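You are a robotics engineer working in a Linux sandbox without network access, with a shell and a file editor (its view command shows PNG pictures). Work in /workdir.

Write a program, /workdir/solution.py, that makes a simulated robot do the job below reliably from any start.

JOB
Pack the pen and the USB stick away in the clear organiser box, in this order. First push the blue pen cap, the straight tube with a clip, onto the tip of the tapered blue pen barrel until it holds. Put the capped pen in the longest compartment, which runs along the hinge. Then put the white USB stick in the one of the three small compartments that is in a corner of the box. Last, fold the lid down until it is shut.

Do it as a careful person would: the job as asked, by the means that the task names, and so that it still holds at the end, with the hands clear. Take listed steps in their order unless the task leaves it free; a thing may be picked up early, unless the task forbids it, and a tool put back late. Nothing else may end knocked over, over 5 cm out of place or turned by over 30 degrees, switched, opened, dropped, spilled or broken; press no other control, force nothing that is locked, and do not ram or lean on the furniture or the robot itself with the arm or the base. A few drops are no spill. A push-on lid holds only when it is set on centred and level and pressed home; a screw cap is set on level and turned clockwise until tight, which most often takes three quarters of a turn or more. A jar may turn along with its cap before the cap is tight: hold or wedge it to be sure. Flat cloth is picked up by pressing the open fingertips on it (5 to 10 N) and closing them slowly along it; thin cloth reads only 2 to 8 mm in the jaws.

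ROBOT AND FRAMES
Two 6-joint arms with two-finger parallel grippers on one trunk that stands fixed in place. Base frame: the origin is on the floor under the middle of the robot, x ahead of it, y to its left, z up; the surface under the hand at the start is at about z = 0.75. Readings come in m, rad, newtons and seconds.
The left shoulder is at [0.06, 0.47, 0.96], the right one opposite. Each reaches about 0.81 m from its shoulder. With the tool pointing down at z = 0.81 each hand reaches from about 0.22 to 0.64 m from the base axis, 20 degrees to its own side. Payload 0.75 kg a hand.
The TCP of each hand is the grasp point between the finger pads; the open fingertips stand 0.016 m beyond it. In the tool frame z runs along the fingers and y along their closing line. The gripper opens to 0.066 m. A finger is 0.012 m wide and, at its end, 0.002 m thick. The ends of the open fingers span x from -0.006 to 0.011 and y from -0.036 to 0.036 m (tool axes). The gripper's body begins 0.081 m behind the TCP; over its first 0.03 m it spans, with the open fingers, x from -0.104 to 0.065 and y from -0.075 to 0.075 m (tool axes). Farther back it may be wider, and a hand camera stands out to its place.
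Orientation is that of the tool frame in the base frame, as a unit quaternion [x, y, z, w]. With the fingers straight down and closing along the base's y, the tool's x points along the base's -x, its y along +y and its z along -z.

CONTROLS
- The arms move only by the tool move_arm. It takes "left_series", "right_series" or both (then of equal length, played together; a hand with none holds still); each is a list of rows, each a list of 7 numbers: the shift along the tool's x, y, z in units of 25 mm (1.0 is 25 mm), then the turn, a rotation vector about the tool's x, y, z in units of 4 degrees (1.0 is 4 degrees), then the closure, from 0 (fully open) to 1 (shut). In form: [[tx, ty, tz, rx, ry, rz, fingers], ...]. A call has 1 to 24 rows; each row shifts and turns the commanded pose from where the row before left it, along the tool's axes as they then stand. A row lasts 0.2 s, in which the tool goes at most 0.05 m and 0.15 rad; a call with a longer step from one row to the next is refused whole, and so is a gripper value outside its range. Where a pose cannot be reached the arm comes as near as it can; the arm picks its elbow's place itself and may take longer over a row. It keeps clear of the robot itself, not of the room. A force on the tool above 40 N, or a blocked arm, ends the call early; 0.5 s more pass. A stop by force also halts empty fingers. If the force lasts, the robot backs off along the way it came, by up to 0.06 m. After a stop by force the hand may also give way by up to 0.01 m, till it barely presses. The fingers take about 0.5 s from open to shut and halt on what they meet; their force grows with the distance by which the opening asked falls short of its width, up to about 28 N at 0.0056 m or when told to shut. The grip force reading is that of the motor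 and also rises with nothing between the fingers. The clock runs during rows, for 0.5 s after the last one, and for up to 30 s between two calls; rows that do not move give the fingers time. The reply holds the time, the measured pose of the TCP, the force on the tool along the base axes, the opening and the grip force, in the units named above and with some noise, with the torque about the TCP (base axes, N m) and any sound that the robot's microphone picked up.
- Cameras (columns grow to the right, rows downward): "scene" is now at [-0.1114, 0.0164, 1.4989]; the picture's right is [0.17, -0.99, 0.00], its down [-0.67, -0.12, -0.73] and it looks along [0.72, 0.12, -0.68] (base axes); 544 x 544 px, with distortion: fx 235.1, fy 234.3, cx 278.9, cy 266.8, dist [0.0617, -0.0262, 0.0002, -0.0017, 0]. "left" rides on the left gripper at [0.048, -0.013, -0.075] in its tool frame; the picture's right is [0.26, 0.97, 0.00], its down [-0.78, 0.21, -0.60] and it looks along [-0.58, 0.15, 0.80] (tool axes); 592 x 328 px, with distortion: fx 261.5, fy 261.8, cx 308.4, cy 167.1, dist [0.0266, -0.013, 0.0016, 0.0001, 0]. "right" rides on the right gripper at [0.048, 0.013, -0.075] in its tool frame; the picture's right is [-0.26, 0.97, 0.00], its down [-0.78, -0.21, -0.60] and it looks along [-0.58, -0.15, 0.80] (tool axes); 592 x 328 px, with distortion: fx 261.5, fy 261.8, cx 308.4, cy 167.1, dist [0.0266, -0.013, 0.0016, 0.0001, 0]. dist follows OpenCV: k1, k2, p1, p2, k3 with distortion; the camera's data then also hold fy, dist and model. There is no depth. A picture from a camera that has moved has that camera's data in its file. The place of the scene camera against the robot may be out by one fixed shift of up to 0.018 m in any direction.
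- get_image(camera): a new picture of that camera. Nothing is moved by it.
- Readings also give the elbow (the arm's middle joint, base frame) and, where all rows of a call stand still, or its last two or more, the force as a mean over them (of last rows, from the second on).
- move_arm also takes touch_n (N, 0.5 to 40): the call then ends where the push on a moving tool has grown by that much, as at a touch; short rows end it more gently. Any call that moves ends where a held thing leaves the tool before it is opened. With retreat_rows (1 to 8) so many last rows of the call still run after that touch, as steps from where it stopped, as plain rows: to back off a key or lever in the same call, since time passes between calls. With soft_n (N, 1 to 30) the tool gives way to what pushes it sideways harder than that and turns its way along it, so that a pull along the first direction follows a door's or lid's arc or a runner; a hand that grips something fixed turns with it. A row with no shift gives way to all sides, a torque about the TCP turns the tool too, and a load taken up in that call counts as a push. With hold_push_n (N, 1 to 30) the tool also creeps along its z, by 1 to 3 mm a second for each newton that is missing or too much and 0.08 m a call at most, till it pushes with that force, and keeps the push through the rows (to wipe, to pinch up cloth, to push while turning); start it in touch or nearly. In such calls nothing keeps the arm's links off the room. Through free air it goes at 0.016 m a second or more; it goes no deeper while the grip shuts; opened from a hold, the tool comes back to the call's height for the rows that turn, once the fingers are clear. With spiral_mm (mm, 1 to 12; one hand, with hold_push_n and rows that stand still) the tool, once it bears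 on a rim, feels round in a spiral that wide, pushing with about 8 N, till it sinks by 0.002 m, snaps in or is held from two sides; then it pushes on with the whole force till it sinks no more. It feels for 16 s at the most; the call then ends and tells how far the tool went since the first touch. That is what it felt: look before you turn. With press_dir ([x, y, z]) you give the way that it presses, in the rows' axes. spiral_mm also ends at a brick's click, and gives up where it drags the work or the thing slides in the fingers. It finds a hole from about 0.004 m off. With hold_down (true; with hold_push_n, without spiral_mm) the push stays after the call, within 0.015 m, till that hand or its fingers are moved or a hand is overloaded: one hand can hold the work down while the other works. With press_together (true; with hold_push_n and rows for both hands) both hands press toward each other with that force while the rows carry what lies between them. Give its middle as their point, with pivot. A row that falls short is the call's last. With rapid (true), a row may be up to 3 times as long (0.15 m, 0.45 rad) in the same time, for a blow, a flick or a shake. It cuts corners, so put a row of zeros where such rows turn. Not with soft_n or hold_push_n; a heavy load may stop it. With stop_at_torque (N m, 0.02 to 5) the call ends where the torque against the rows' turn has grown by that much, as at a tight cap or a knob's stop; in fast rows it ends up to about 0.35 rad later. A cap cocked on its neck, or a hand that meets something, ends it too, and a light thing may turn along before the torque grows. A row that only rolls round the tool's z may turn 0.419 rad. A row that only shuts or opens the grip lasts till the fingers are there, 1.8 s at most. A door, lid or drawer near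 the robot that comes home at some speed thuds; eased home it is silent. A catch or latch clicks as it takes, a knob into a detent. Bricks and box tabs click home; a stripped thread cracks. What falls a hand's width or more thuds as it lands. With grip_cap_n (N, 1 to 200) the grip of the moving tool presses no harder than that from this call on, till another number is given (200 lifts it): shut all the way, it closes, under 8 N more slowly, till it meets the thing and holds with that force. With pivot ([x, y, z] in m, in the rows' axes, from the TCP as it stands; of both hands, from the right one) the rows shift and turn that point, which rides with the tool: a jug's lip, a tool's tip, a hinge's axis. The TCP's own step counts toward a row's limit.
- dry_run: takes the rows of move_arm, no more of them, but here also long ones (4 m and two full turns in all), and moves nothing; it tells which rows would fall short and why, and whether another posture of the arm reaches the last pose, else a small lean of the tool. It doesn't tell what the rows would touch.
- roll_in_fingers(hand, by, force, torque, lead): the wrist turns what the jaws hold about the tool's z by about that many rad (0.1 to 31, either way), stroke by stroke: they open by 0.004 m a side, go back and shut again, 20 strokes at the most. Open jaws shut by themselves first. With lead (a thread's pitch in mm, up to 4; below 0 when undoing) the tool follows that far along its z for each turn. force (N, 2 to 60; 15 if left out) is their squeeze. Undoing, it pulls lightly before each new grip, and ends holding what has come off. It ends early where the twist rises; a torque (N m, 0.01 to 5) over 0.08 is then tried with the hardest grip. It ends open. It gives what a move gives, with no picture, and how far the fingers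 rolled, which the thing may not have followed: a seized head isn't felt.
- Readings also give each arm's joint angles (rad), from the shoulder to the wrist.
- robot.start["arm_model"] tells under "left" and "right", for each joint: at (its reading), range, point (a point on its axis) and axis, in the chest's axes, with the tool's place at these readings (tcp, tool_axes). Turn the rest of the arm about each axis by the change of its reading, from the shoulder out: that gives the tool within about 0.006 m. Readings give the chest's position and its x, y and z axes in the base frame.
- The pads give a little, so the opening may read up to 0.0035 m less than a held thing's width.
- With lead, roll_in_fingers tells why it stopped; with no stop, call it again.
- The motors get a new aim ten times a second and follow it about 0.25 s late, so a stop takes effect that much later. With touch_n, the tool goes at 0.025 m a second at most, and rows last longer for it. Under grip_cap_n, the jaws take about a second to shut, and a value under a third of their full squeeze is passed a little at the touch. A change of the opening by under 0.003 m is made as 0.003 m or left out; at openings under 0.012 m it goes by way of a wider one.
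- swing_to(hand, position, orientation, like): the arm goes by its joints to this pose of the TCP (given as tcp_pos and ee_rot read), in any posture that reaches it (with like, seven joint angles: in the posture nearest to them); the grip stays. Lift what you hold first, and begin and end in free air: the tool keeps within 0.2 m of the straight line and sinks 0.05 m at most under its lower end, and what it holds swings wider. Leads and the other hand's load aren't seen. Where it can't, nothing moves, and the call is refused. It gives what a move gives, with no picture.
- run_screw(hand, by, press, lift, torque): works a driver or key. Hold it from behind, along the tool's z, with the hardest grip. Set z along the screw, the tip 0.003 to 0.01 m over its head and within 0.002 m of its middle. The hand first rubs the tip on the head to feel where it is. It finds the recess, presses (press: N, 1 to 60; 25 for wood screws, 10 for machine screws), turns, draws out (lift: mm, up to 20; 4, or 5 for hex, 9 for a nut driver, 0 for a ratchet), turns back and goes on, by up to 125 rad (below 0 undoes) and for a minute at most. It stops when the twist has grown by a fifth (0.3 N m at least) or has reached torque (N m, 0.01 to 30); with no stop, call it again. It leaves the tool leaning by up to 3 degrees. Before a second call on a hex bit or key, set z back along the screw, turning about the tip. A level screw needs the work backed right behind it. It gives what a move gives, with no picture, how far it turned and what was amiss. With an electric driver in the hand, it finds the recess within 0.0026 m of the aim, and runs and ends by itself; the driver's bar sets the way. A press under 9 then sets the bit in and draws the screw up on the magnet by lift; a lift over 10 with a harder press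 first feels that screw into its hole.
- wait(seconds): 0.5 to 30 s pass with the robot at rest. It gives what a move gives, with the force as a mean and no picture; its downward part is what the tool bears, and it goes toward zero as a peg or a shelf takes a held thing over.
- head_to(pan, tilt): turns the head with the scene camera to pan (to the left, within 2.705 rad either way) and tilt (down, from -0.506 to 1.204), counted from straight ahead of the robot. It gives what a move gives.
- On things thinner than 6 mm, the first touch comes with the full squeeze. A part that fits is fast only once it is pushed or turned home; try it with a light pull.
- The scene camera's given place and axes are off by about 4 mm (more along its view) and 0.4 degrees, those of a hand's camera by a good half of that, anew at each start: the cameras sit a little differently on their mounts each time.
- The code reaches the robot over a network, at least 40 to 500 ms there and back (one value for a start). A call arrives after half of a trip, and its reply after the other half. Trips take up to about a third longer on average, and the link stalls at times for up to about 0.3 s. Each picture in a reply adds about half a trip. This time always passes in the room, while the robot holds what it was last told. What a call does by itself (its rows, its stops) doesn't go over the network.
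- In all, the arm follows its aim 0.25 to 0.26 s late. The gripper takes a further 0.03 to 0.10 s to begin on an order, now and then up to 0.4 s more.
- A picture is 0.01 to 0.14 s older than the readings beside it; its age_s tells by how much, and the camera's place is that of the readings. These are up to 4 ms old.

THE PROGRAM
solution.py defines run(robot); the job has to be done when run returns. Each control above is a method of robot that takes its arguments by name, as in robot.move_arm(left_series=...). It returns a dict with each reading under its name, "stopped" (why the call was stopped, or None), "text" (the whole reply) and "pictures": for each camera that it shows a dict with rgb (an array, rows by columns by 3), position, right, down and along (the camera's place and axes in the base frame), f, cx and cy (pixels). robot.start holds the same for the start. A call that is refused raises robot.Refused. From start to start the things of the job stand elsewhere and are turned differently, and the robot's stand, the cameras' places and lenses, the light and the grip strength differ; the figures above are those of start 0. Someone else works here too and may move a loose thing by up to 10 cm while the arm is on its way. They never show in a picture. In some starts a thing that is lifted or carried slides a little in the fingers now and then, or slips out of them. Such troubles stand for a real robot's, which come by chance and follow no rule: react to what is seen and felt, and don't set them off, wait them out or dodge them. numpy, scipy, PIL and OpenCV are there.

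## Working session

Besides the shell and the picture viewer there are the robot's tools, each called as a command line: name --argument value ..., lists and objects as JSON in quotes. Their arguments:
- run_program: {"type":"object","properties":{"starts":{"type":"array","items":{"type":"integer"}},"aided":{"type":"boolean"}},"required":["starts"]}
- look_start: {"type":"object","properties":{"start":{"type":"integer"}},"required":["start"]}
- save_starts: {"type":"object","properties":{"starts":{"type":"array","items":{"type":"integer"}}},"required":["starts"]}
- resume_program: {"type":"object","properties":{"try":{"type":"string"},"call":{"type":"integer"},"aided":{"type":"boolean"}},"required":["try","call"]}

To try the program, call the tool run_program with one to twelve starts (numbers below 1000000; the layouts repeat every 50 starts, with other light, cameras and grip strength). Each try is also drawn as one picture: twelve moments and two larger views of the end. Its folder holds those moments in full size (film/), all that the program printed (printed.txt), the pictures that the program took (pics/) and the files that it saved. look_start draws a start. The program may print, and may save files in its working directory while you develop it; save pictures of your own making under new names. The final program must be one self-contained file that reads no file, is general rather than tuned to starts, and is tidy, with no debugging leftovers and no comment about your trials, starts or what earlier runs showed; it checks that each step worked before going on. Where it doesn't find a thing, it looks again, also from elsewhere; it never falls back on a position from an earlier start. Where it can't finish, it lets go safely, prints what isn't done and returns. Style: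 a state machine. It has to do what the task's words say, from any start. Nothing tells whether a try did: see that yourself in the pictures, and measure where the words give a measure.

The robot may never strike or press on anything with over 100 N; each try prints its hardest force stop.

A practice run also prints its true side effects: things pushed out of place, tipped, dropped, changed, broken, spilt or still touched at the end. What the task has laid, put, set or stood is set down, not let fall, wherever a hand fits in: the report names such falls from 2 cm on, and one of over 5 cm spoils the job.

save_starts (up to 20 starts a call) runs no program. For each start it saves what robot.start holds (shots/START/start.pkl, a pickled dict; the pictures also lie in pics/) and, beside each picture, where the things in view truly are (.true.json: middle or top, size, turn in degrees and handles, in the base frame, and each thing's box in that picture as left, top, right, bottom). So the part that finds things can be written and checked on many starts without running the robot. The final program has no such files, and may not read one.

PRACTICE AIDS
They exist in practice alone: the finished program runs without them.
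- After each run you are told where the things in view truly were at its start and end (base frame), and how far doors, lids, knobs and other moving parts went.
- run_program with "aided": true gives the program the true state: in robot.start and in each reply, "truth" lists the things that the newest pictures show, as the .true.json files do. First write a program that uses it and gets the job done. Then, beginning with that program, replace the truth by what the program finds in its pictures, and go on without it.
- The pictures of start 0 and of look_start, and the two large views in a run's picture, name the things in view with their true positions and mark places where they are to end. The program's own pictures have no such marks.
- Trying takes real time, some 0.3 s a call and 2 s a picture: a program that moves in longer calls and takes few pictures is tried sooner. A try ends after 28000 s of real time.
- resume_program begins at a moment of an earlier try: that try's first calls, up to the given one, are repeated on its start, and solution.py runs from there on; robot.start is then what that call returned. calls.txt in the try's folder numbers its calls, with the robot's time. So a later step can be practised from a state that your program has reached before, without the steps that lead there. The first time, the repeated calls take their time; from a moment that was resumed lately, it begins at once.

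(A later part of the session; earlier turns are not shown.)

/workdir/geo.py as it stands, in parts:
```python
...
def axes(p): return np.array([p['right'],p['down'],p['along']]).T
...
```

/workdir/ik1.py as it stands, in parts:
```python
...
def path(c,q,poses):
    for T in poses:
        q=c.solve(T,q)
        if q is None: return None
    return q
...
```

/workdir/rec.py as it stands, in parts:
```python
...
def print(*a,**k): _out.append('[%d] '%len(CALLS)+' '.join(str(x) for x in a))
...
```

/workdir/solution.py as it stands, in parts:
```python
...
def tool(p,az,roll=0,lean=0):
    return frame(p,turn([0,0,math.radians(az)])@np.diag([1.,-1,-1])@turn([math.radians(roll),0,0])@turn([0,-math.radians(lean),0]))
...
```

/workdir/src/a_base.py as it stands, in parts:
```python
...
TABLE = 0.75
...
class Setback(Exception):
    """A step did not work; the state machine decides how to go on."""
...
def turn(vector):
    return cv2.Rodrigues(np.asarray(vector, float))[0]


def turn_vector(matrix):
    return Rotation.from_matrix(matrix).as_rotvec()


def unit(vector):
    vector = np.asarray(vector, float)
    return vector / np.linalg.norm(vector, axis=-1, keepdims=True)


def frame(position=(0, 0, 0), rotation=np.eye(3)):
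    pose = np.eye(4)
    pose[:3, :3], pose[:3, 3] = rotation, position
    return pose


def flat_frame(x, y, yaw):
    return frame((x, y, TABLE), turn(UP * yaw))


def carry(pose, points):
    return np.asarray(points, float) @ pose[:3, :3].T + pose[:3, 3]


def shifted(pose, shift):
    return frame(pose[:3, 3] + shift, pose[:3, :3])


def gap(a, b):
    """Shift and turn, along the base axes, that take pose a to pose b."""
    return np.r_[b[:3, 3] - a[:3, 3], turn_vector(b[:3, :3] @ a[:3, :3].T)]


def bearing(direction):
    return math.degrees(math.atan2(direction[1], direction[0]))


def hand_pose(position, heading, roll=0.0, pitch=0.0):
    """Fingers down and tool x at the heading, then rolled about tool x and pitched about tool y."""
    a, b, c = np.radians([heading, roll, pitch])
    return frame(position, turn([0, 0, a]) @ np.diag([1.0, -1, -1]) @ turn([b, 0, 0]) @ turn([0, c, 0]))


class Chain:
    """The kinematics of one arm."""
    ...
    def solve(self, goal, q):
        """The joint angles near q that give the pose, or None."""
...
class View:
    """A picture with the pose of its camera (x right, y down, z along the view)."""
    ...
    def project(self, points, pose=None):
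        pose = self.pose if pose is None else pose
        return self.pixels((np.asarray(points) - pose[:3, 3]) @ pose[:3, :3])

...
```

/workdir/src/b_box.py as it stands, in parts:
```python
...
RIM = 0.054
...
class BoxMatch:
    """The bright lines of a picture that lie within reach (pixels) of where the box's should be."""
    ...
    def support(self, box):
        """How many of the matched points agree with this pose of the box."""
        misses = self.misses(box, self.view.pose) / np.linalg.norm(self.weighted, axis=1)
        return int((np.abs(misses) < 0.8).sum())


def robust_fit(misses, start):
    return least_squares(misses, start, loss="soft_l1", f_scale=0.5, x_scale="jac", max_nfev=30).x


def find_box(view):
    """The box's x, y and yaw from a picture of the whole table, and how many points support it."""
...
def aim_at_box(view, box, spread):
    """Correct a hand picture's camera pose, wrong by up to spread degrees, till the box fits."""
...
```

```bash
cd /workdir; cat > src/d_rig.py <<'E'

# ---------------------------------------------------------------- the robot

FULL_OPENING = 0.066
TIP = 0.016
FINGER_CORNERS = np.array([[0.008, -0.0335, TIP], [0.008, 0.0335, TIP]])
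# Joint friction: how far the aim must lead each joint (rad) to turn it backward, and forward.
LEAD = np.array([[-4, -35, -10, -6, -4, -6], [5, -2, 5, 4, 9, 9]]) * 1e-3
# Likely size of an arm's errors: joint offsets, shift of its base, shift and turn of its camera.
ARM_DOUBT = np.r_[[0.012] * 3, [0.05] * 3, [0.004] * 3, [0.002] * 3, [0.004] * 3]
SCENE_DOUBT = np.r_[[0.012] * 3, [0.007] * 3]


class Arm:
    """What is known of one arm: its readings, its calibration and the aim its motors were given."""

    def __init__(self, name, start):
        self.name, self.side = name, 1 if name == "left" else -1
        self.chain = Chain(start["arm_model"][name], start["chest position"])
        self.mount = np.linalg.inv(self.chain.tool) @ View(start["pictures"][name]).as_read
        self.error = np.zeros(len(ARM_DOUBT))
        self.lead = LEAD.copy()
        self.closure = 0.0
        self.read(start)
        self.aim_at(self.q, known=False)

    def read(self, reply):
        turned = Rotation.from_quat(reply[self.name + "_ee_rot"]).as_matrix()
        angles = np.array(reply[self.name + "_joint angles"])[self.chain.used]
        exact = self.chain.solve(frame(reply[self.name + "_tcp_pos"], turned), angles)
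        self.q = exact if exact is not None and np.abs(exact - angles).max() < 0.01 else angles
        self.opening = reply[self.name + "_opening"]
        self.squeeze = reply[self.name + "_grip_force"]
        self.force = np.array(reply[self.name + "_ft_force"])

    def aim_at(self, q, known):
        self.aim, self.aim_known, self.way = q, known, np.zeros(6)

    @property
    def pose(self):
        return self.pose_at(self.q, self.error)

    def pose_at(self, q, error):
        return shifted(self.chain.pose(q + error[:6]), error[6:9])

    def mount_with(self, error):
        return shifted(self.mount, error[9:12]) @ frame(rotation=turn(error[12:]))

    def joints_for(self, pose, near=None):
        """The joint readings at which the hand truly has this pose."""
        if near is None:
            reach = pose[:3, 3] - 0.2 * pose[:3, 2] - self.chain.points[0]
            waist = self.chain.zero[0] + self.chain.axes[0, 2] * math.radians(
                bearing(reach) - bearing(self.chain.tool[:3, 3] - self.chain.points[0]))
            seed = np.array([waist, 0.3, 1.6, 0.0, 1.2, 0.0])
            seed[5] = self.chain.axes[5] @ self.chain.tool[:3, 2] * turn_vector(
                self.chain.pose(seed)[:3, :3].T @ pose[:3, :3])[2]
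        else:
            seed = near + self.error[:6]
        q = self.chain.solve(shifted(pose, -self.error[6:9]), seed)
        if q is not None:
            q = q - self.error[:6]
            if near is None:
                q[5] = (q[5] + math.pi) % math.tau - math.pi
            if np.all(q > self.chain.low + 0.04) and np.all(q < self.chain.high - 0.04) and q[2] > 0.3:
                return q
        raise Setback(f"the {self.name} arm can't reach {pose[:3, 3].round(3)}")

    def rows(self, path):
        """The rows that take the joints along the path, leading each by its friction."""
        rows, anchor, self.way = [], self.q, np.zeros(6)
        for q in path:
            moves = np.abs(q - anchor) > 0.001
            self.way, anchor = np.where(moves, np.sign(q - anchor), self.way), np.where(moves, q, anchor)
            aim = q + self.lead.mean(0) + self.way * np.diff(self.lead, axis=0)[0] / 2
            step = np.linalg.inv(self.chain.pose(self.aim)) @ self.chain.pose(aim)
            rows.append([*(step[:3, 3] / 0.025).tolist(), *(np.degrees(turn_vector(step[:3, :3])) / 4).tolist(),
                         self.closure])
            self.aim = aim
        return rows

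    def learn_friction(self):
        for row, sign in enumerate((-1, 1)):
            seen = np.clip(self.aim - self.q, LEAD[row] - 0.014, LEAD[row] + 0.014)
            self.lead[row] = np.where(self.way == sign, seen, self.lead[row])
        self.lead[1] = np.maximum(self.lead[1], self.lead[0] + 0.002)


class Rig:
    """Moves the arms by their true poses and takes pictures with true camera poses."""

    def __init__(self, robot):
        self.robot = robot
        self.left, self.right = self.arms = [Arm(name, robot.start) for name in ("left", "right")]
        self.scene_error = np.zeros(6)
        self.heard = ""

    def take(self, reply):
        for arm in self.arms:
            arm.read(reply)
        self.heard += reply["text"]
        return reply["stopped"]

    def play(self, paths, free=True, **options):
        series = {arm.name + "_series": arm.rows(path) for arm, path in paths.items()}
        for first in range(0, len(next(iter(series.values()))), 24):
            try:
                stopped = self.take(self.robot.move_arm(
                    **{name: rows[first:first + 24] for name, rows in series.items()}, **options))
            except self.robot.Refused as refusal:
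                stopped = str(refusal)
            if stopped:
                for arm in paths:
                    arm.aim_at(arm.q, known=False)
                raise Setback(f"the move was stopped: {stopped}")
        if free:
            for arm in paths:
                arm.learn_friction()

    def renew_aim(self, arm):
        """Give the motors an absolute aim, from which the rows count again. Only in free air."""
        q = arm.q + LEAD.mean(0)
        pose = arm.chain.pose(q)
        try:
            self.take(self.robot.swing_to(hand=arm.name, position=pose[:3, 3].tolist(),
                                          orientation=Rotation.from_matrix(pose[:3, :3]).as_quat().tolist()))
        except self.robot.Refused:
            return
        arm.aim_at(q, known=True)
        arm.lead = LEAD.copy()

    def travel(self, goals):
        """Go by the joints, through free air."""
        for arm in goals:
            if not arm.aim_known:
                self.renew_aim(arm)
        ends = {arm: arm.joints_for(pose) for arm, pose in goals.items()}
        count = 1
        for arm, end in ends.items():
            poses = [arm.chain.pose(q) for q in np.linspace(arm.q, end, 11)]
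            count = max(count, *(10 * rows_for(a, b, 0.025) for a, b in zip(poses, poses[1:])))
        self.play({arm: np.linspace(arm.q, end, math.ceil(count) + 1)[1:] for arm, end in ends.items()})

    def line(self, goals, step=0.02, within=None, **options):
        """Go straight; with within, go on correcting till the hands are that near their goals."""
        count = math.ceil(max(1, *(rows_for(arm.pose, pose, step) for arm, pose in goals.items())))
        paths = {}
        for arm, pose in goals.items():
            start, change, paths[arm] = arm.pose, gap(arm.pose, pose), [arm.q]
            for part in np.linspace(0, 1, count + 1)[1:]:
                between = frame(start[:3, 3] + part * change[:3], turn(part * change[3:]) @ start[:3, :3])
                paths[arm].append(arm.joints_for(between, paths[arm][-1]))
        self.play({arm: path[1:] for arm, path in paths.items()}, **options)
        for _ in range(6 if within else 0):
            off = [arm for arm, pose in goals.items() if rows_for(arm.pose, pose, within, 10 * within) > 1]
            if not off:
                break
            self.play({arm: paths[arm][-1:] for arm in off}, **options)

    def fingers(self, arm, opening, force=200):
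        """Set the opening, or shut with that force, while the arm's aim stays as it is."""
        arm.closure = float(np.clip(1 - opening / FULL_OPENING, 0, 1))
        self.take(self.robot.move_arm(**{arm.name + "_series": [[0] * 6 + [arm.closure]] * 2}, grip_cap_n=force))

    def look(self, arm=None):
        """A picture from the arm's hand camera, or else from the scene camera."""
        name = arm.name if arm else "scene"
        view = View(self.robot.get_image(camera=name)["pictures"][name])
        view.arm = arm
        if arm:
            exact = arm.chain.solve(view.as_read @ np.linalg.inv(arm.mount), arm.q)
            view.q = arm.q if exact is None else exact
            view.hand = arm.pose_at(view.q, arm.error)
        view.pose = camera_pose(view, arm.error if arm else self.scene_error)
        return view

    def calibrate(self, views, place):
        """Fit the errors of both arms and of the scene camera, and the box's place, to the pictures."""
        size = len(ARM_DOUBT)
        doubt = np.r_[ARM_DOUBT, ARM_DOUBT, SCENE_DOUBT]
        corners = {arm: [finger_corners(view) for view in views if view.arm is arm] for arm in self.arms}

        def split(x):
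            return {self.left: x[:size], self.right: x[size:2 * size], None: x[2 * size:-3]}

        def misses(x):
            errors, box = split(x), flat_frame(*x[-3:])
            parts = [0.5 * match.misses(box, camera_pose(match.view, errors[match.view.arm])) for match in matches]
            for match in {match.view.arm: match for match in matches if match.view.arm}.values():
                arm = match.view.arm
                seen = np.median(corners[arm], 0)
                parts.append((match.view.project(FINGER_CORNERS, arm.mount_with(errors[arm])) - seen).ravel())
            return np.concatenate([*parts, 0.5 * x[:-3] / doubt])

        x = np.r_[self.left.error, self.right.error, self.scene_error, place]
        for reach in (3, 2):
            matches = [BoxMatch(view, flat_frame(*x[-3:]), reach) for view in views]
            x = robust_fit(misses, x)
            for view in views:
                view.pose = camera_pose(view, split(x)[view.arm])
        self.left.error, self.right.error, self.scene_error = split(x).values()
        return x[-3:], [match.support(flat_frame(*x[-3:])) for match in matches]


def rows_for(a, b, shift, angle=0.1):
    change = gap(a, b)
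    return max(np.linalg.norm(change[:3]) / shift, np.linalg.norm(change[3:]) / angle)


def camera_pose(view, error):
    if view.arm:
        return view.arm.pose_at(view.q, error) @ view.arm.mount_with(error)
    return frame(view.as_read[:3, 3] + error[:3], turn(error[3:]) @ view.as_read[:3, :3])


def finger_corners(view):
    """The pixels of the outer corners of the open fingertips, which tie the camera to the fingers."""
    arm, found = view.arm, []
    bright = cv2.GaussianBlur(view.rgb.max(2), (0, 0), 0.6)
    for corner, pixel in zip(FINGER_CORNERS, view.project(FINGER_CORNERS, arm.mount)):
        near_finger = corner[1] * arm.side < 0
        outward = (0.8 * arm.side, -0.6) if near_finger else (-0.05 * arm.side, -1)
        x, y = pixel.astype(int) - 20
        patch = cv2.resize(bright[y:y + 41, x:x + 41], None, fx=4, fy=4, interpolation=cv2.INTER_CUBIC)
        labels, _ = ndimage.label(patch < np.percentile(patch, [5, 60]).mean())
        finger = np.argwhere(labels == np.bincount(labels[labels > 0]).argmax())[:, ::-1]
        reach = finger @ outward
        found.append((finger[reach > reach.max() - 1.5].mean(0) + 0.5) / 4 - 0.5 + (x, y))
    return found

E
cat > e.py <<'E'
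def mm(x): return np.round(np.array(x)*1000,1)
def park(arm): return hand_pose((0.27,0.3*arm.side,1.05),180)
def calib(rig):
    robot=rig.robot
    rig.travel({a:park(a) for a in rig.arms})
    rig.take(robot.head_to(pan=0,tilt=.9))
    scene=rig.look(); place,n=find_box(scene); print('box',place,n); views=[scene]
    for arm in rig.arms:
        for heading,roll,pitch,dist in ((0,0,15,.38),(-50,0,5,.32),(-95,0,20,.34),(-20,-25,20,.31),(-10,20,20,.31)):
            box=flat_frame(*place)
            T=hand_pose((0,0,0),180+heading*arm.side,roll*arm.side,pitch)
            cam=T@arm.mount; T=shifted(T,carry(box,[-0.01,0,RIM])-carry(cam,unit([0,.12,1])*dist))
            try: rig.travel({arm:T})
            except Setback as e: print(e); continue
            v=rig.look(arm); m=aim_at_box(v,box,9); print(arm.name,T[:3,3],m.support(box),mm(gap(T,arm.pose)))
            if m.support(box)>70: views.append(v)
        rig.travel({arm:park(arm)})
    place,sup=rig.calibrate(views,place); print('cal',place,sup)
    for a in rig.arms: print(a.name,np.degrees(a.error[:6]),mm(a.error[6:12]),np.degrees(a.error[12:]))
    print('scene',rig.scene_error)
    return place
def run(robot):
    rig=Rig(robot); L,R=rig.arms
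    T={t['name']:t for t in robot.start['truth']}
    place=calib(rig)
    off=np.r_[place[:2]-T['organiser box']['centre'][:2],0]; print('off',mm(off))
    for arm,name,heading,grip in((L,'pen cap',0,-.004),(R,'pen barrel',180,.004)):
        c=np.array(T[name]['centre'])+off+[grip,0,0]; c[2]=TABLE+TIP
        TAG[0]=name
        rig.travel({arm:hand_pose(c+[0,0,.13],heading)}); rig.look(arm)
        H=hand_pose(c,heading)
        G=H@frame((.01,0,-.055)); rig.line({arm:G},within=.0015); print('hover',mm(gap(G,arm.pose)),len(CALLS)); rig.look(arm)
        G=H@frame((0,0,-.012)); rig.line({arm:G},within=.001); print('low',mm(gap(G,arm.pose)),len(CALLS)); rig.look(arm)
        for d in(-.002,0,.002,.004,.006):
            G=H@frame((0,0,d)); rig.line({arm:G},step=.004,free=False); print('touch',d,mm(arm.pose[:3,3]-c),arm.force)
        G=H@frame((0,0,-.001)); rig.line({arm:G},within=.001); print('grasp',mm(gap(G,arm.pose)))
        rig.fingers(arm,0); print('grip',arm.opening,arm.squeeze); rig.look(arm)
        rig.line({arm:shifted(H,[0,.04*arm.side,.12])}); print('grip',arm.opening,arm.squeeze); rig.look(arm)
        if arm is L: rig.travel({L:hand_pose((.265,.25,.88),0,-28)})
    TAG[0]='join'
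    pc=np.array([.265,.04,.865]); 
    GL=hand_pose(pc,0,-28)@frame((0,0,-.010))
    def GR(d,side): return hand_pose(pc+[d,0,0]+side*(GL[:3,2]-hand_pose(pc,180,-64)[:3,2]),180,-64)@frame((0,0,-.011))
    rig.travel({R:GR(.07,.05)}); rig.travel({L:GL}); rig.line({L:GL,R:GR(.056,.018)},within=.001); print(mm(gap(GL,L.pose)),mm(gap(GR(.056,.018),R.pose)))
    rig.look(L); rig.look(R)
    rig.line({R:GR(.085,.018)}); rig.line({R:GR(.083,0)},within=.0008); rig.look(L); rig.look(R)
    for d in np.arange(.079,.035,-.004):
        rig.heard=''
        rig.line({R:GR(d,0)},step=.004,free=d>.06); print('push',mm(d),mm(gap(GL,L.pose)),mm(gap(GR(d,0),R.pose)),L.force,R.force,L.opening,R.opening)
        if round(d*1000)%8==7: rig.look(L); rig.look(R)
    print(rig.heard)
    rig.look()
E
cat src/a_base.py src/b_box.py src/d_rig.py e.py rec.py > solution.py
python3 - <<'E'
exec(open('/workdir/solution.py').read())
import pickle
st=pickle.load(open('/workdir/shots/0/start.pkl','rb'))
for n in('left','right'):
    a=Arm(n,st)
    for T in (park(a),hand_pose((.265,.05,.88),0,-28),hand_pose((.33,.05,.88),180,-64),hand_pose((.3,.0,.88),90),hand_pose((.3,.0,.88),-90),hand_pose((.3,.0,.88),0)):
        try: print(n,a.joints_for(T).round(2))
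        except Setback as e: print(e)
    print(hand_pose((0,0,0),180,0,15)[:3,2])
E
```

```text
(no output)
```

```bash
cd /workdir; python3 - <<'E'
exec(open('/workdir/solution.py').read())
import pickle
print=_bi.print
st=pickle.load(open('/workdir/shots/0/start.pkl','rb'))
for n in('left','right'):
    a=Arm(n,st)
    for T in (park(a),hand_pose((.265,.05,.88),0,-28),hand_pose((.33,.05,.88),180,-64),hand_pose((.3,.0,.88),90),hand_pose((.3,.0,.88),-90),hand_pose((.3,.0,.88),0)):
        try: print(n,a.joints_for(T).round(2))
        except Setback as e: print(e)
    print(hand_pose((0,0,0),180,0,15)[:3,2])
E
```

```text
left [ 0.68 -0.29  1.91  0.    1.52  0.68]
left [ 1.01  0.28  1.91  0.47  0.58 -2.48]
the left arm can't reach [0.33 0.05 0.88]
left [ 1.1   0.69  1.13 -0.    1.32 -0.47]
left [1.1  0.69 1.13 0.   1.32 2.67]
left [ 1.1   0.69  1.13 -0.    1.32 -2.04]
[-2.58819045e-01  3.16961915e-17 -9.65925826e-01]
right [ 0.68 -0.29  1.91  0.    1.52  0.68]
the right arm can't reach [0.265 0.05  0.88 ]
right [ 0.9   0.6   1.74  1.86  0.62 -0.69]
right [1.1  0.69 1.13 0.   1.32 2.67]
right [ 1.1   0.69  1.13 -0.    1.32 -0.47]
right [ 1.1   0.69  1.13 -0.    1.32 -2.04]
[-2.58819045e-01  3.16961915e-17 -9.65925826e-01]
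```

run_program --starts '[0]' --aided true

```text
start 0: the program ran to its end; ended at 48 s after 35 calls; force stops 0; side effects: pen cap is still touched; picture: runs/007_start0/film.png
truly, at the start (base frame, m): pen barrel middle [0.29, 0.0, 0.756], turned -90.0 degrees; organiser's long back compartment top [0.504, 0.018, 0.752], turned -90.0 degrees; wide USB stick middle [0.364, -0.149, 0.755], turned -48.0 degrees; organiser's right small compartment top [0.411, -0.056, 0.752], turned -90.0 degrees; organiser lid middle [0.564, 0.07, 0.904], turned to 86.0 degrees (shut 0.0, open 191.0); organiser latch middle [0.543, 0.07, 1.01], turned to 26.0 degrees (shut 0.0, open 80.0); pen cap middle [0.259, 0.15, 0.758], turned -90.0 degrees; organiser box middle [0.457, 0.07, 0.777], turned -90.0 degrees
truly, at the end (base frame, m): pen barrel middle [0.29, 0.0, 0.756], turned -90.0 degrees; organiser's long back compartment top [0.504, 0.018, 0.752], turned -90.0 degrees; wide USB stick middle [0.364, -0.149, 0.755], turned -48.0 degrees; organiser's right small compartment top [0.411, -0.056, 0.752], turned -90.0 degrees; organiser lid middle [0.564, 0.07, 0.904], turned to 86.0 degrees (shut 0.0, open 191.0); pen cap middle [0.26, 0.19, 0.878], turned -90.0 degrees; organiser box middle [0.457, 0.07, 0.777], turned -90.0 degrees
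truly, parts that move: organiser lid turns from 0 (shut) to 191 (open) degrees: 86 at the start, 86 to 86 on the way, 86 at the end; organiser latch turns from 0 (shut) to 80 (open) degrees: 26 at the start, 26 to 26 on the way, 26 at the end
  File "solution.py", line 563, in run
    try: _run(_Rec(robot))
         ~~~~^^^^^^^^^^^^^
  File "solution.py", line 524, in run
    if arm is L: rig.travel({L:hand_pose((.265,.25,.88),0,-28)})
                 ~~~~~~~~~~^^^^^^^^^^^^^^^^^^^^^^^^^^^^^^^^^^^^^
  File "solution.py", line 392, in travel
    ends = {arm: arm.joints_for(pose) for arm, pose in goals.items()}
                 ~~~~~~~~~~~~~~^^^^^^
  File "solution.py", line 322, in joints_for
    raise Setback(f"the {self.name} arm can't reach {pose[:3, 3].round(3)}")
<run_path>.Setback: the left arm can't reach [0.265 0.25  0.88 ]

vel
    ends = {arm: arm.joints_for(pose) for arm, pose in goals.items()}
                 ~~~~~~~~~~~~~~^^^^^^
  File "solution.py", line 322, in joints_for
    raise Setback(f"the {self.name} arm can't reach {pose[:3, 3].round(3)}")
<run_path>.Setback: the left arm can't reach [0.265 0.25  0.88 ]
```

```bash
cd /workdir && ls -la . src runs && cat runs/007_start0/out.txt
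```

```text
.:
total 80676
drwxr-xr-x  8 agent agent     4096 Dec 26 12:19 .
drwxr-xr-x 22 root  root      4096 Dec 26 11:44 ..
-rw-r--r--  1 agent agent      584 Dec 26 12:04 boxm.pkl
-rw-r--r--  1 agent agent     3225 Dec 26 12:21 e.py
-rw-r--r--  1 agent agent     1373 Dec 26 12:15 ea.py
-rw-r--r--  1 agent agent      930 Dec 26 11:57 err0.py
-rw-r--r--  1 agent agent 81797736 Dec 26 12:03 fit1.pkl
-rw-r--r--  1 agent agent     3499 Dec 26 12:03 fit1.py
-rw-r--r--  1 agent agent   683778 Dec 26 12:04 fit2.pkl
-rw-r--r--  1 agent agent     2864 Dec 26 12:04 fit2.py
-rw-r--r--  1 agent agent     3893 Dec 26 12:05 fit3.py
-rw-r--r--  1 agent agent      930 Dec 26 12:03 geo.py
-rw-r--r--  1 agent agent     1073 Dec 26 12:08 ik1.py
-rw-r--r--  1 agent agent     2134 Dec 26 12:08 kin.py
-rw-r--r--  1 agent agent     2216 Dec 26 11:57 lib0.py
-rw-r--r--  1 agent agent      951 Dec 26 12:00 mont.py
drwxr-xr-x  2 agent agent     4096 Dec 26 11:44 pics
-rw-r--r--  1 agent agent     1520 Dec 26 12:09 rec.py
drwxr-xr-x  8 agent agent     4096 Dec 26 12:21 runs
drwxr-xr-x 32 agent agent     4096 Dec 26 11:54 shots
-rw-r--r--  1 agent agent    26886 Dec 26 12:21 solution.py
drwxr-xr-x  2 agent agent     4096 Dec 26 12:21 src
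-rw-r--r--  1 agent agent     2164 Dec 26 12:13 st1.py
drwxr-xr-x  3 agent agent     4096 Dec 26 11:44 start0
-rw-r--r--  1 agent agent      745 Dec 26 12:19 t1.py
-rw-r--r--  1 agent agent      446 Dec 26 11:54 tab.py
drwxr-xr-x  2 agent agent     4096 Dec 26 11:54 v

runs:
total 32
drwxr-xr-x 8 agent agent 4096 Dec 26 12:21 .
drwxr-xr-x 8 agent agent 4096 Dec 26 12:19 ..
drwxr-xr-x 4 agent agent 4096 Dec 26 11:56 003_start0
drwxr-xr-x 4 agent agent 4096 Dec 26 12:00 004_start0
drwxr-xr-x 4 agent agent 4096 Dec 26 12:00 004_start5
drwxr-xr-x 4 agent agent 4096 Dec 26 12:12 005_start0
drwxr-xr-x 4 agent agent 4096 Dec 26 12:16 006_start9
drwxr-xr-x 4 agent agent 4096 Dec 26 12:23 007_start0

src:
total 36
drwxr-xr-x 2 agent agent  4096 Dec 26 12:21 .
drwxr-xr-x 8 agent agent  4096 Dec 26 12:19 ..
-rw-r--r-- 1 agent agent  5773 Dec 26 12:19 a_base.py
-rw-r--r-- 1 agent agent  5238 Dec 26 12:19 b_box.py
-rw-r--r-- 1 agent agent 11130 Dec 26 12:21 d_rig.py
[5] box [ 0.4609  0.0612 -0.0018] 151
[5] the left arm can't reach [0.304 0.006 1.05 ]
[7] left [0.3196 0.1489 0.9736] 161 [-1.6 -0.8  0.   2.3  2.2  0. ]
[9] left [0.4129 0.175  1.0252] 137 [ 0.8  2.6 -1.3  9.6  5.2  6.4]
[9] the left arm can't reach [ 0.317 -0.018  0.962]
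[11] left [0.3582 0.1044 1.0008] 121 [ 0.8  0.8 -8.8 18.  14.4  3.7]
[12] the right arm can't reach [0.304 0.115 1.051]
[14] right [ 0.32   -0.027   0.9751] 157 [-4.7 -0.4 -3.2 -8.5  5.8 -2.6]
[14] the right arm can't reach [ 0.414 -0.052  1.027]
[14] the right arm can't reach [0.317 0.141 0.963]
[14] the right arm can't reach [0.359 0.017 1.002]
[15] cal [ 0.4518  0.0691 -0.0044] [148, 176, 151, 134, 166]
[15] left [-0.0145 -0.091  -0.498   1.9476  1.4538 -2.4928] [ 0.4  4.3 -2.2  2.1 -0.7  1.6] [-0.5611 -0.0162 -0.0546]
[15] right [-0.375  -0.3317  0.0085  4.3896 -0.3703 -1.146 ] [-0.5 -7.9 -0.3 -2.1 -0.8  5.5] [-0.0272  0.0105  0.1837]
[15] scene [ 0.0014  0.0066 -0.0134  0.0008 -0.0011  0.004 ]
[15] off [-5.2 -0.9  0. ]
[21] hover [-0.2 -0.4 -0.2 -3.6  1.1 -2.2] 21
[23] low [-0.6  0.4  0.6  2.8  0.4  0.8] 23
[25] touch -0.002 [-0.6  0.2  0. ] [-0.1 -1.2  5.5]
[26] touch 0 [ 0.7 -1.4  0.5] [-4.3  6.5  0. ]
[27] touch 0.002 [ 0.5 -1.7 -0.9] [ 5.2 -7.1 18.9]
[28] touch 0.004 [ 0.5 -1.7 -0.9] [-4.   6.9 13.8]
[29] touch 0.006 [ 0.7 -1.8 -0.9] [-2.8  5.4 21.8]
[31] grasp [-0.1  0.6  0.3  1.1  1.7  9.5]
[32] grip 0.0131 28.3
[34] grip 0.0131 28.1
[35] Traceback (most recent call last):
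  File "solution.py", line 563, in run
    try: _run(_Rec(robot))
         ~~~~^^^^^^^^^^^^^
  File "solution.py", line 524, in run
    if arm is L: rig.travel({L:hand_pose((.265,.25,.88),0,-28)})
                 ~~~~~~~~~~^^^^^^^^^^^^^^^^^^^^^^^^^^^^^^^^^^^^^
  File "solution.py", line 392, in travel
    ends = {arm: arm.joints_for(pose) for arm, pose in goals.items()}
                 ~~~~~~~~~~~~~~^^^^^^
  File "solution.py", line 322, in joints_for
    raise Setback(f"the {self.name} arm can't reach {pose[:3, 3].round(3)}")
<run_path>.Setback: the left arm can't reach [0.265 0.25  0.88 ]
```

```bash
cd /workdir && cat src/a_base.py src/b_box.py
```

```text
"""Cap the pen, pack it and the USB stick in the organiser box, and shut the lid.

Lengths are in metres. A pose is a 4 x 4 matrix in the base frame. "As read" is what the motors
report; every other pose is corrected by a calibration made on the box at the start of the job.
"""
import math

import cv2
import numpy as np
from scipy import ndimage
from scipy.optimize import least_squares
from scipy.spatial.transform import Rotation

TABLE = 0.75
UP = np.array([0.0, 0.0, 1.0])


class Setback(Exception):
    """A step did not work; the state machine decides how to go on."""


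# ---------------------------------------------------------------- geometry

def turn(vector):
    return cv2.Rodrigues(np.asarray(vector, float))[0]


def turn_vector(matrix):
    return Rotation.from_matrix(matrix).as_rotvec()


def unit(vector):
    vector = np.asarray(vector, float)
    return vector / np.linalg.norm(vector, axis=-1, keepdims=True)


def frame(position=(0, 0, 0), rotation=np.eye(3)):
    pose = np.eye(4)
    pose[:3, :3], pose[:3, 3] = rotation, position
    return pose


def flat_frame(x, y, yaw):
    return frame((x, y, TABLE), turn(UP * yaw))


def carry(pose, points):
    return np.asarray(points, float) @ pose[:3, :3].T + pose[:3, 3]


def shifted(pose, shift):
    return frame(pose[:3, 3] + shift, pose[:3, :3])


def gap(a, b):
    """Shift and turn, along the base axes, that take pose a to pose b."""
    return np.r_[b[:3, 3] - a[:3, 3], turn_vector(b[:3, :3] @ a[:3, :3].T)]


def bearing(direction):
    return math.degrees(math.atan2(direction[1], direction[0]))


def hand_pose(position, heading, roll=0.0, pitch=0.0):
    """Fingers down and tool x at the heading, then rolled about tool x and pitched about tool y."""
    a, b, c = np.radians([heading, roll, pitch])
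    return frame(position, turn([0, 0, a]) @ np.diag([1.0, -1, -1]) @ turn([b, 0, 0]) @ turn([0, c, 0]))


class Chain:
    """The kinematics of one arm."""

    def __init__(self, model, chest):
        self.used = [j for j, (low, high) in enumerate(model["range"]) if high > low]
        self.zero = np.array(model["at"])[self.used]
        self.low, self.high = np.array(model["range"])[self.used].T
        self.axes = unit(np.array(model["axis"])[self.used])
        self.points = np.array(model["point"])[self.used] + chest
        axes = Rotation.from_matrix(np.transpose(model["tool_axes"])).as_matrix()
        self.tool = frame(np.add(model["tcp"], chest), axes)

    def links(self, q):
        moved = [np.eye(4)]
        for axis, point, angle in zip(self.axes, self.points, q - self.zero):
            rotation = turn(axis * angle)
            moved.append(moved[-1] @ frame(point - rotation @ point, rotation))
        return moved

    def pose(self, q):
        return self.links(q)[-1] @ self.tool

    def solve(self, goal, q):
        """The joint angles near q that give the pose, or None."""
        for _ in range(40):
            links = self.links(q)
            pose = links[-1] @ self.tool
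            miss = gap(pose, goal)
            if np.abs(miss).max() < 1e-6:
                return q
            axes = [link[:3, :3] @ axis for link, axis in zip(links, self.axes)]
            points = [carry(link, point) for link, point in zip(links, self.points)]
            jac = np.vstack([np.cross(axes, pose[:3, 3] - points).T, np.transpose(axes)])
            step = np.linalg.solve(jac.T @ jac + 1e-6 * np.eye(6), jac.T @ miss)
            q = q + step * min(1.0, 0.3 / np.abs(step).max())
        return None


# ---------------------------------------------------------------- pictures

class View:
    """A picture with the pose of its camera (x right, y down, z along the view)."""

    def __init__(self, picture):
        self.rgb = np.asarray(picture["rgb"], np.float32)
        self.lens = np.array([[picture["f"], 0, picture["cx"]],
                              [0, picture.get("fy", picture["f"]), picture["cy"]], [0, 0, 1]])
        self.dist = np.array(picture.get("dist", np.zeros(5)), float)
        axes = np.transpose([picture["right"], picture["down"], picture["along"]])
        self.as_read = frame(picture["position"], Rotation.from_matrix(axes).as_matrix())
        self.pose = self.as_read

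    def pixels(self, local):
        depth = np.maximum(local[..., 2], 1e-3)
        x, y = local[..., 0] / depth, local[..., 1] / depth
        k1, k2, p1, p2, k3 = self.dist
        r2 = np.minimum(x * x + y * y, 2.5)
        scale = 1 + r2 * (k1 + r2 * (k2 + r2 * k3))
        plane = np.stack([x * scale + 2 * p1 * x * y + p2 * (r2 + 2 * x * x),
                          y * scale + 2 * p2 * x * y + p1 * (r2 + 2 * y * y)], -1)
        return plane * self.lens.diagonal()[:2] + self.lens[:2, 2]

    def project(self, points, pose=None):
        pose = self.pose if pose is None else pose
        return self.pixels((np.asarray(points) - pose[:3, 3]) @ pose[:3, :3])

    def rays(self, pixels):
        plane = cv2.undistortPoints(np.array(pixels, float).reshape(-1, 1, 2), self.lens, self.dist)
        return unit(np.c_[plane[:, 0], np.ones(len(plane))] @ self.pose[:3, :3].T)

    def on_level(self, pixels, height):
        rays = self.rays(pixels)
        return self.pose[:3, 3] + rays * ((height - self.pose[2, 3]) / rays[:, 2:])

    def ridges(self):
        """How much thin lines stand out brighter than their surroundings."""
        blue = cv2.GaussianBlur(self.rgb[..., 2], (0, 0), 0.7)
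        ground = cv2.morphologyEx(blue, cv2.MORPH_OPEN, cv2.getStructuringElement(cv2.MORPH_ELLIPSE, (7, 7)))
        return np.minimum((blue - ground) / (ground + 0.5 * blue.mean()), 0.2)


def sample(image, pixels, outside=0.0):
    return ndimage.map_coordinates(image, [pixels[..., 1], pixels[..., 0]], order=1, cval=outside)


# ---------------------------------------------------------------- the box
# Its frame: origin on the table under its middle, x toward the hinge, y along the hinge.

RIM = 0.054
HINGE = np.array([0.104, 0.0, 0.053])
LID_LENGTH = 0.203
LONG_COMPARTMENT = np.array([[-0.002, -0.168], [0.097, 0.065]])
CORNER_COMPARTMENT = np.array([[-0.093, -0.168], [-0.003, -0.085]])


def box_lines():
    """Points on the box's bright lines, their directions, and how well each line marks a place."""
    straight = [((-0.095, -0.15), (-0.095, 0.15), 0.3), ((0.099, -0.15), (0.099, 0.15), 0.0),
                ((-0.07, 0.17), (0.08, 0.17), 0.3), ((-0.07, -0.17), (0.08, -0.17), 0.3),
                ((-0.0025, -0.16), (-0.0025, 0.06), 1.0), ((-0.08, 0.0656), (0.085, 0.0656), 1.0),
                ((-0.08, -0.0836), (-0.01, -0.0836), 1.0), ((-0.08, -0.0038), (-0.01, -0.0038), 1.0)]
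    rows = []
    for a, b, trust in straight:
        for point in np.linspace(a, b, round(math.dist(a, b) / 0.008)):
            rows.append([*point, RIM, *unit(np.subtract(b, a)), 0, trust])
    for x in (-0.0607, 0.0655):
        for y in (-0.135, 0.135):
            for angle in np.arange(12) * math.pi / 6:
                c, s = math.cos(angle), math.sin(angle)
                rows.append([x + 0.0136 * c, y + 0.0136 * s, 0.003, -s, c, 0, 1.0])
    rows = np.array(rows)
    return rows[:, :3], rows[:, 3:6], rows[:, 6]


BOX_POINTS, BOX_DIRECTIONS, BOX_TRUST = box_lines()


class BoxMatch:
    """The bright lines of a picture that lie within reach (pixels) of where the box's should be."""

    def __init__(self, view, box, reach):
        self.view = view
        pixels = view.project(carry(box, BOX_POINTS))
        along = unit(view.project(carry(box, BOX_POINTS + 1e-3 * BOX_DIRECTIONS)) - pixels)
        across = along[:, ::-1] * [-1, 1]
        steps = np.arange(-reach, reach + 0.01, 0.25)
        line, ridges = pixels[:, None] + steps[:, None] * across[:, None], view.ridges()
        strength = np.mean([sample(ridges, line + k * along[:, None]) for k in (-1, 0, 1)], 0)
        best = (strength * np.exp(-0.5 * (steps / reach) ** 2)).argmax(1)
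        found = (strength.max(1) > 0.035) & (best > 0) & (best < len(steps) - 1) & (BOX_TRUST > 0)
        self.points, self.weighted = BOX_POINTS[found], (across * BOX_TRUST[:, None])[found]
        self.pixels = (pixels + steps[best, None] * across)[found]

    def misses(self, box, camera):
        return ((self.view.project(carry(box, self.points), camera) - self.pixels) * self.weighted).sum(1)

    def support(self, box):
        """How many of the matched points agree with this pose of the box."""
        misses = self.misses(box, self.view.pose) / np.linalg.norm(self.weighted, axis=1)
        return int((np.abs(misses) < 0.8).sum())


def robust_fit(misses, start):
    return least_squares(misses, start, loss="soft_l1", f_scale=0.5, x_scale="jac", max_nfev=30).x


def find_box(view):
    """The box's x, y and yaw from a picture of the whole table, and how many points support it."""
    cell, half = 0.003, 66
    xs, ys = np.arange(0.1, 0.9, cell), np.arange(-0.55, 0.55, cell)
    grid = np.stack([*np.meshgrid(xs, ys, indexing="ij"), np.full((len(xs), len(ys)), TABLE + RIM)], -1)
    plan = sample(np.minimum(view.ridges(), 0.08), view.project(grid)).astype(np.float32)
    best = (-np.inf, None)
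    for yaw in np.radians(np.arange(-60, 61, 2)):
        cells = np.round(BOX_POINTS[BOX_POINTS[:, 2] == RIM] @ turn(UP * yaw).T / cell).astype(int) + half
        lines = np.zeros((2 * half + 1,) * 2, np.float32)
        lines[cells[:, 0], cells[:, 1]] = 1
        pattern = cv2.GaussianBlur(lines, (0, 0), 1.2) - cv2.GaussianBlur(lines, (0, 0), 5)
        _, score, _, (j, i) = cv2.minMaxLoc(cv2.matchTemplate(plan, pattern, cv2.TM_CCORR))
        if score > best[0]:
            best = (score, np.array([xs[i + half], ys[j + half], yaw]))
    place = best[1]
    for reach in (3, 2):
        match, start = BoxMatch(view, flat_frame(*place), reach), place
        place = robust_fit(lambda p: np.r_[match.misses(flat_frame(*p), view.pose), (p - start) * 10], start)
    return place, match.support(flat_frame(*place))


def aim_at_box(view, box, spread):
    """Correct a hand picture's camera pose, wrong by up to spread degrees, till the box fits."""
    ridges = cv2.GaussianBlur(np.minimum(view.ridges(), 0.12), (0, 0), 2.0)
    ridges -= cv2.GaussianBlur(ridges, (0, 0), 8.0)
    fine, coarse = np.arange(-spread, spread + 0.1, 0.75), np.arange(-spread, spread + 0.1, 2.0)
    turns = np.radians(np.stack(np.meshgrid(fine, fine, coarse), -1).reshape(-1, 3))
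    turns = Rotation.from_rotvec(turns).as_matrix()
    local = carry(np.linalg.inv(view.pose) @ box, BOX_POINTS)
    scores = np.concatenate([sample(ridges, view.pixels(local @ part)).sum(1) for part in np.array_split(turns, 8)])
    start = view.pose @ frame(rotation=turns[scores.argmax()])
    change = np.zeros(6)
    view.pose = start
    for reach in (7, 5, 3):
        match = BoxMatch(view, box, reach)
        change = robust_fit(lambda c: np.r_[match.misses(box, start @ frame(c[:3], turn(c[3:]))), c * 30], change)
        view.pose = start @ frame(change[:3], turn(change[3:]))
    return match
```

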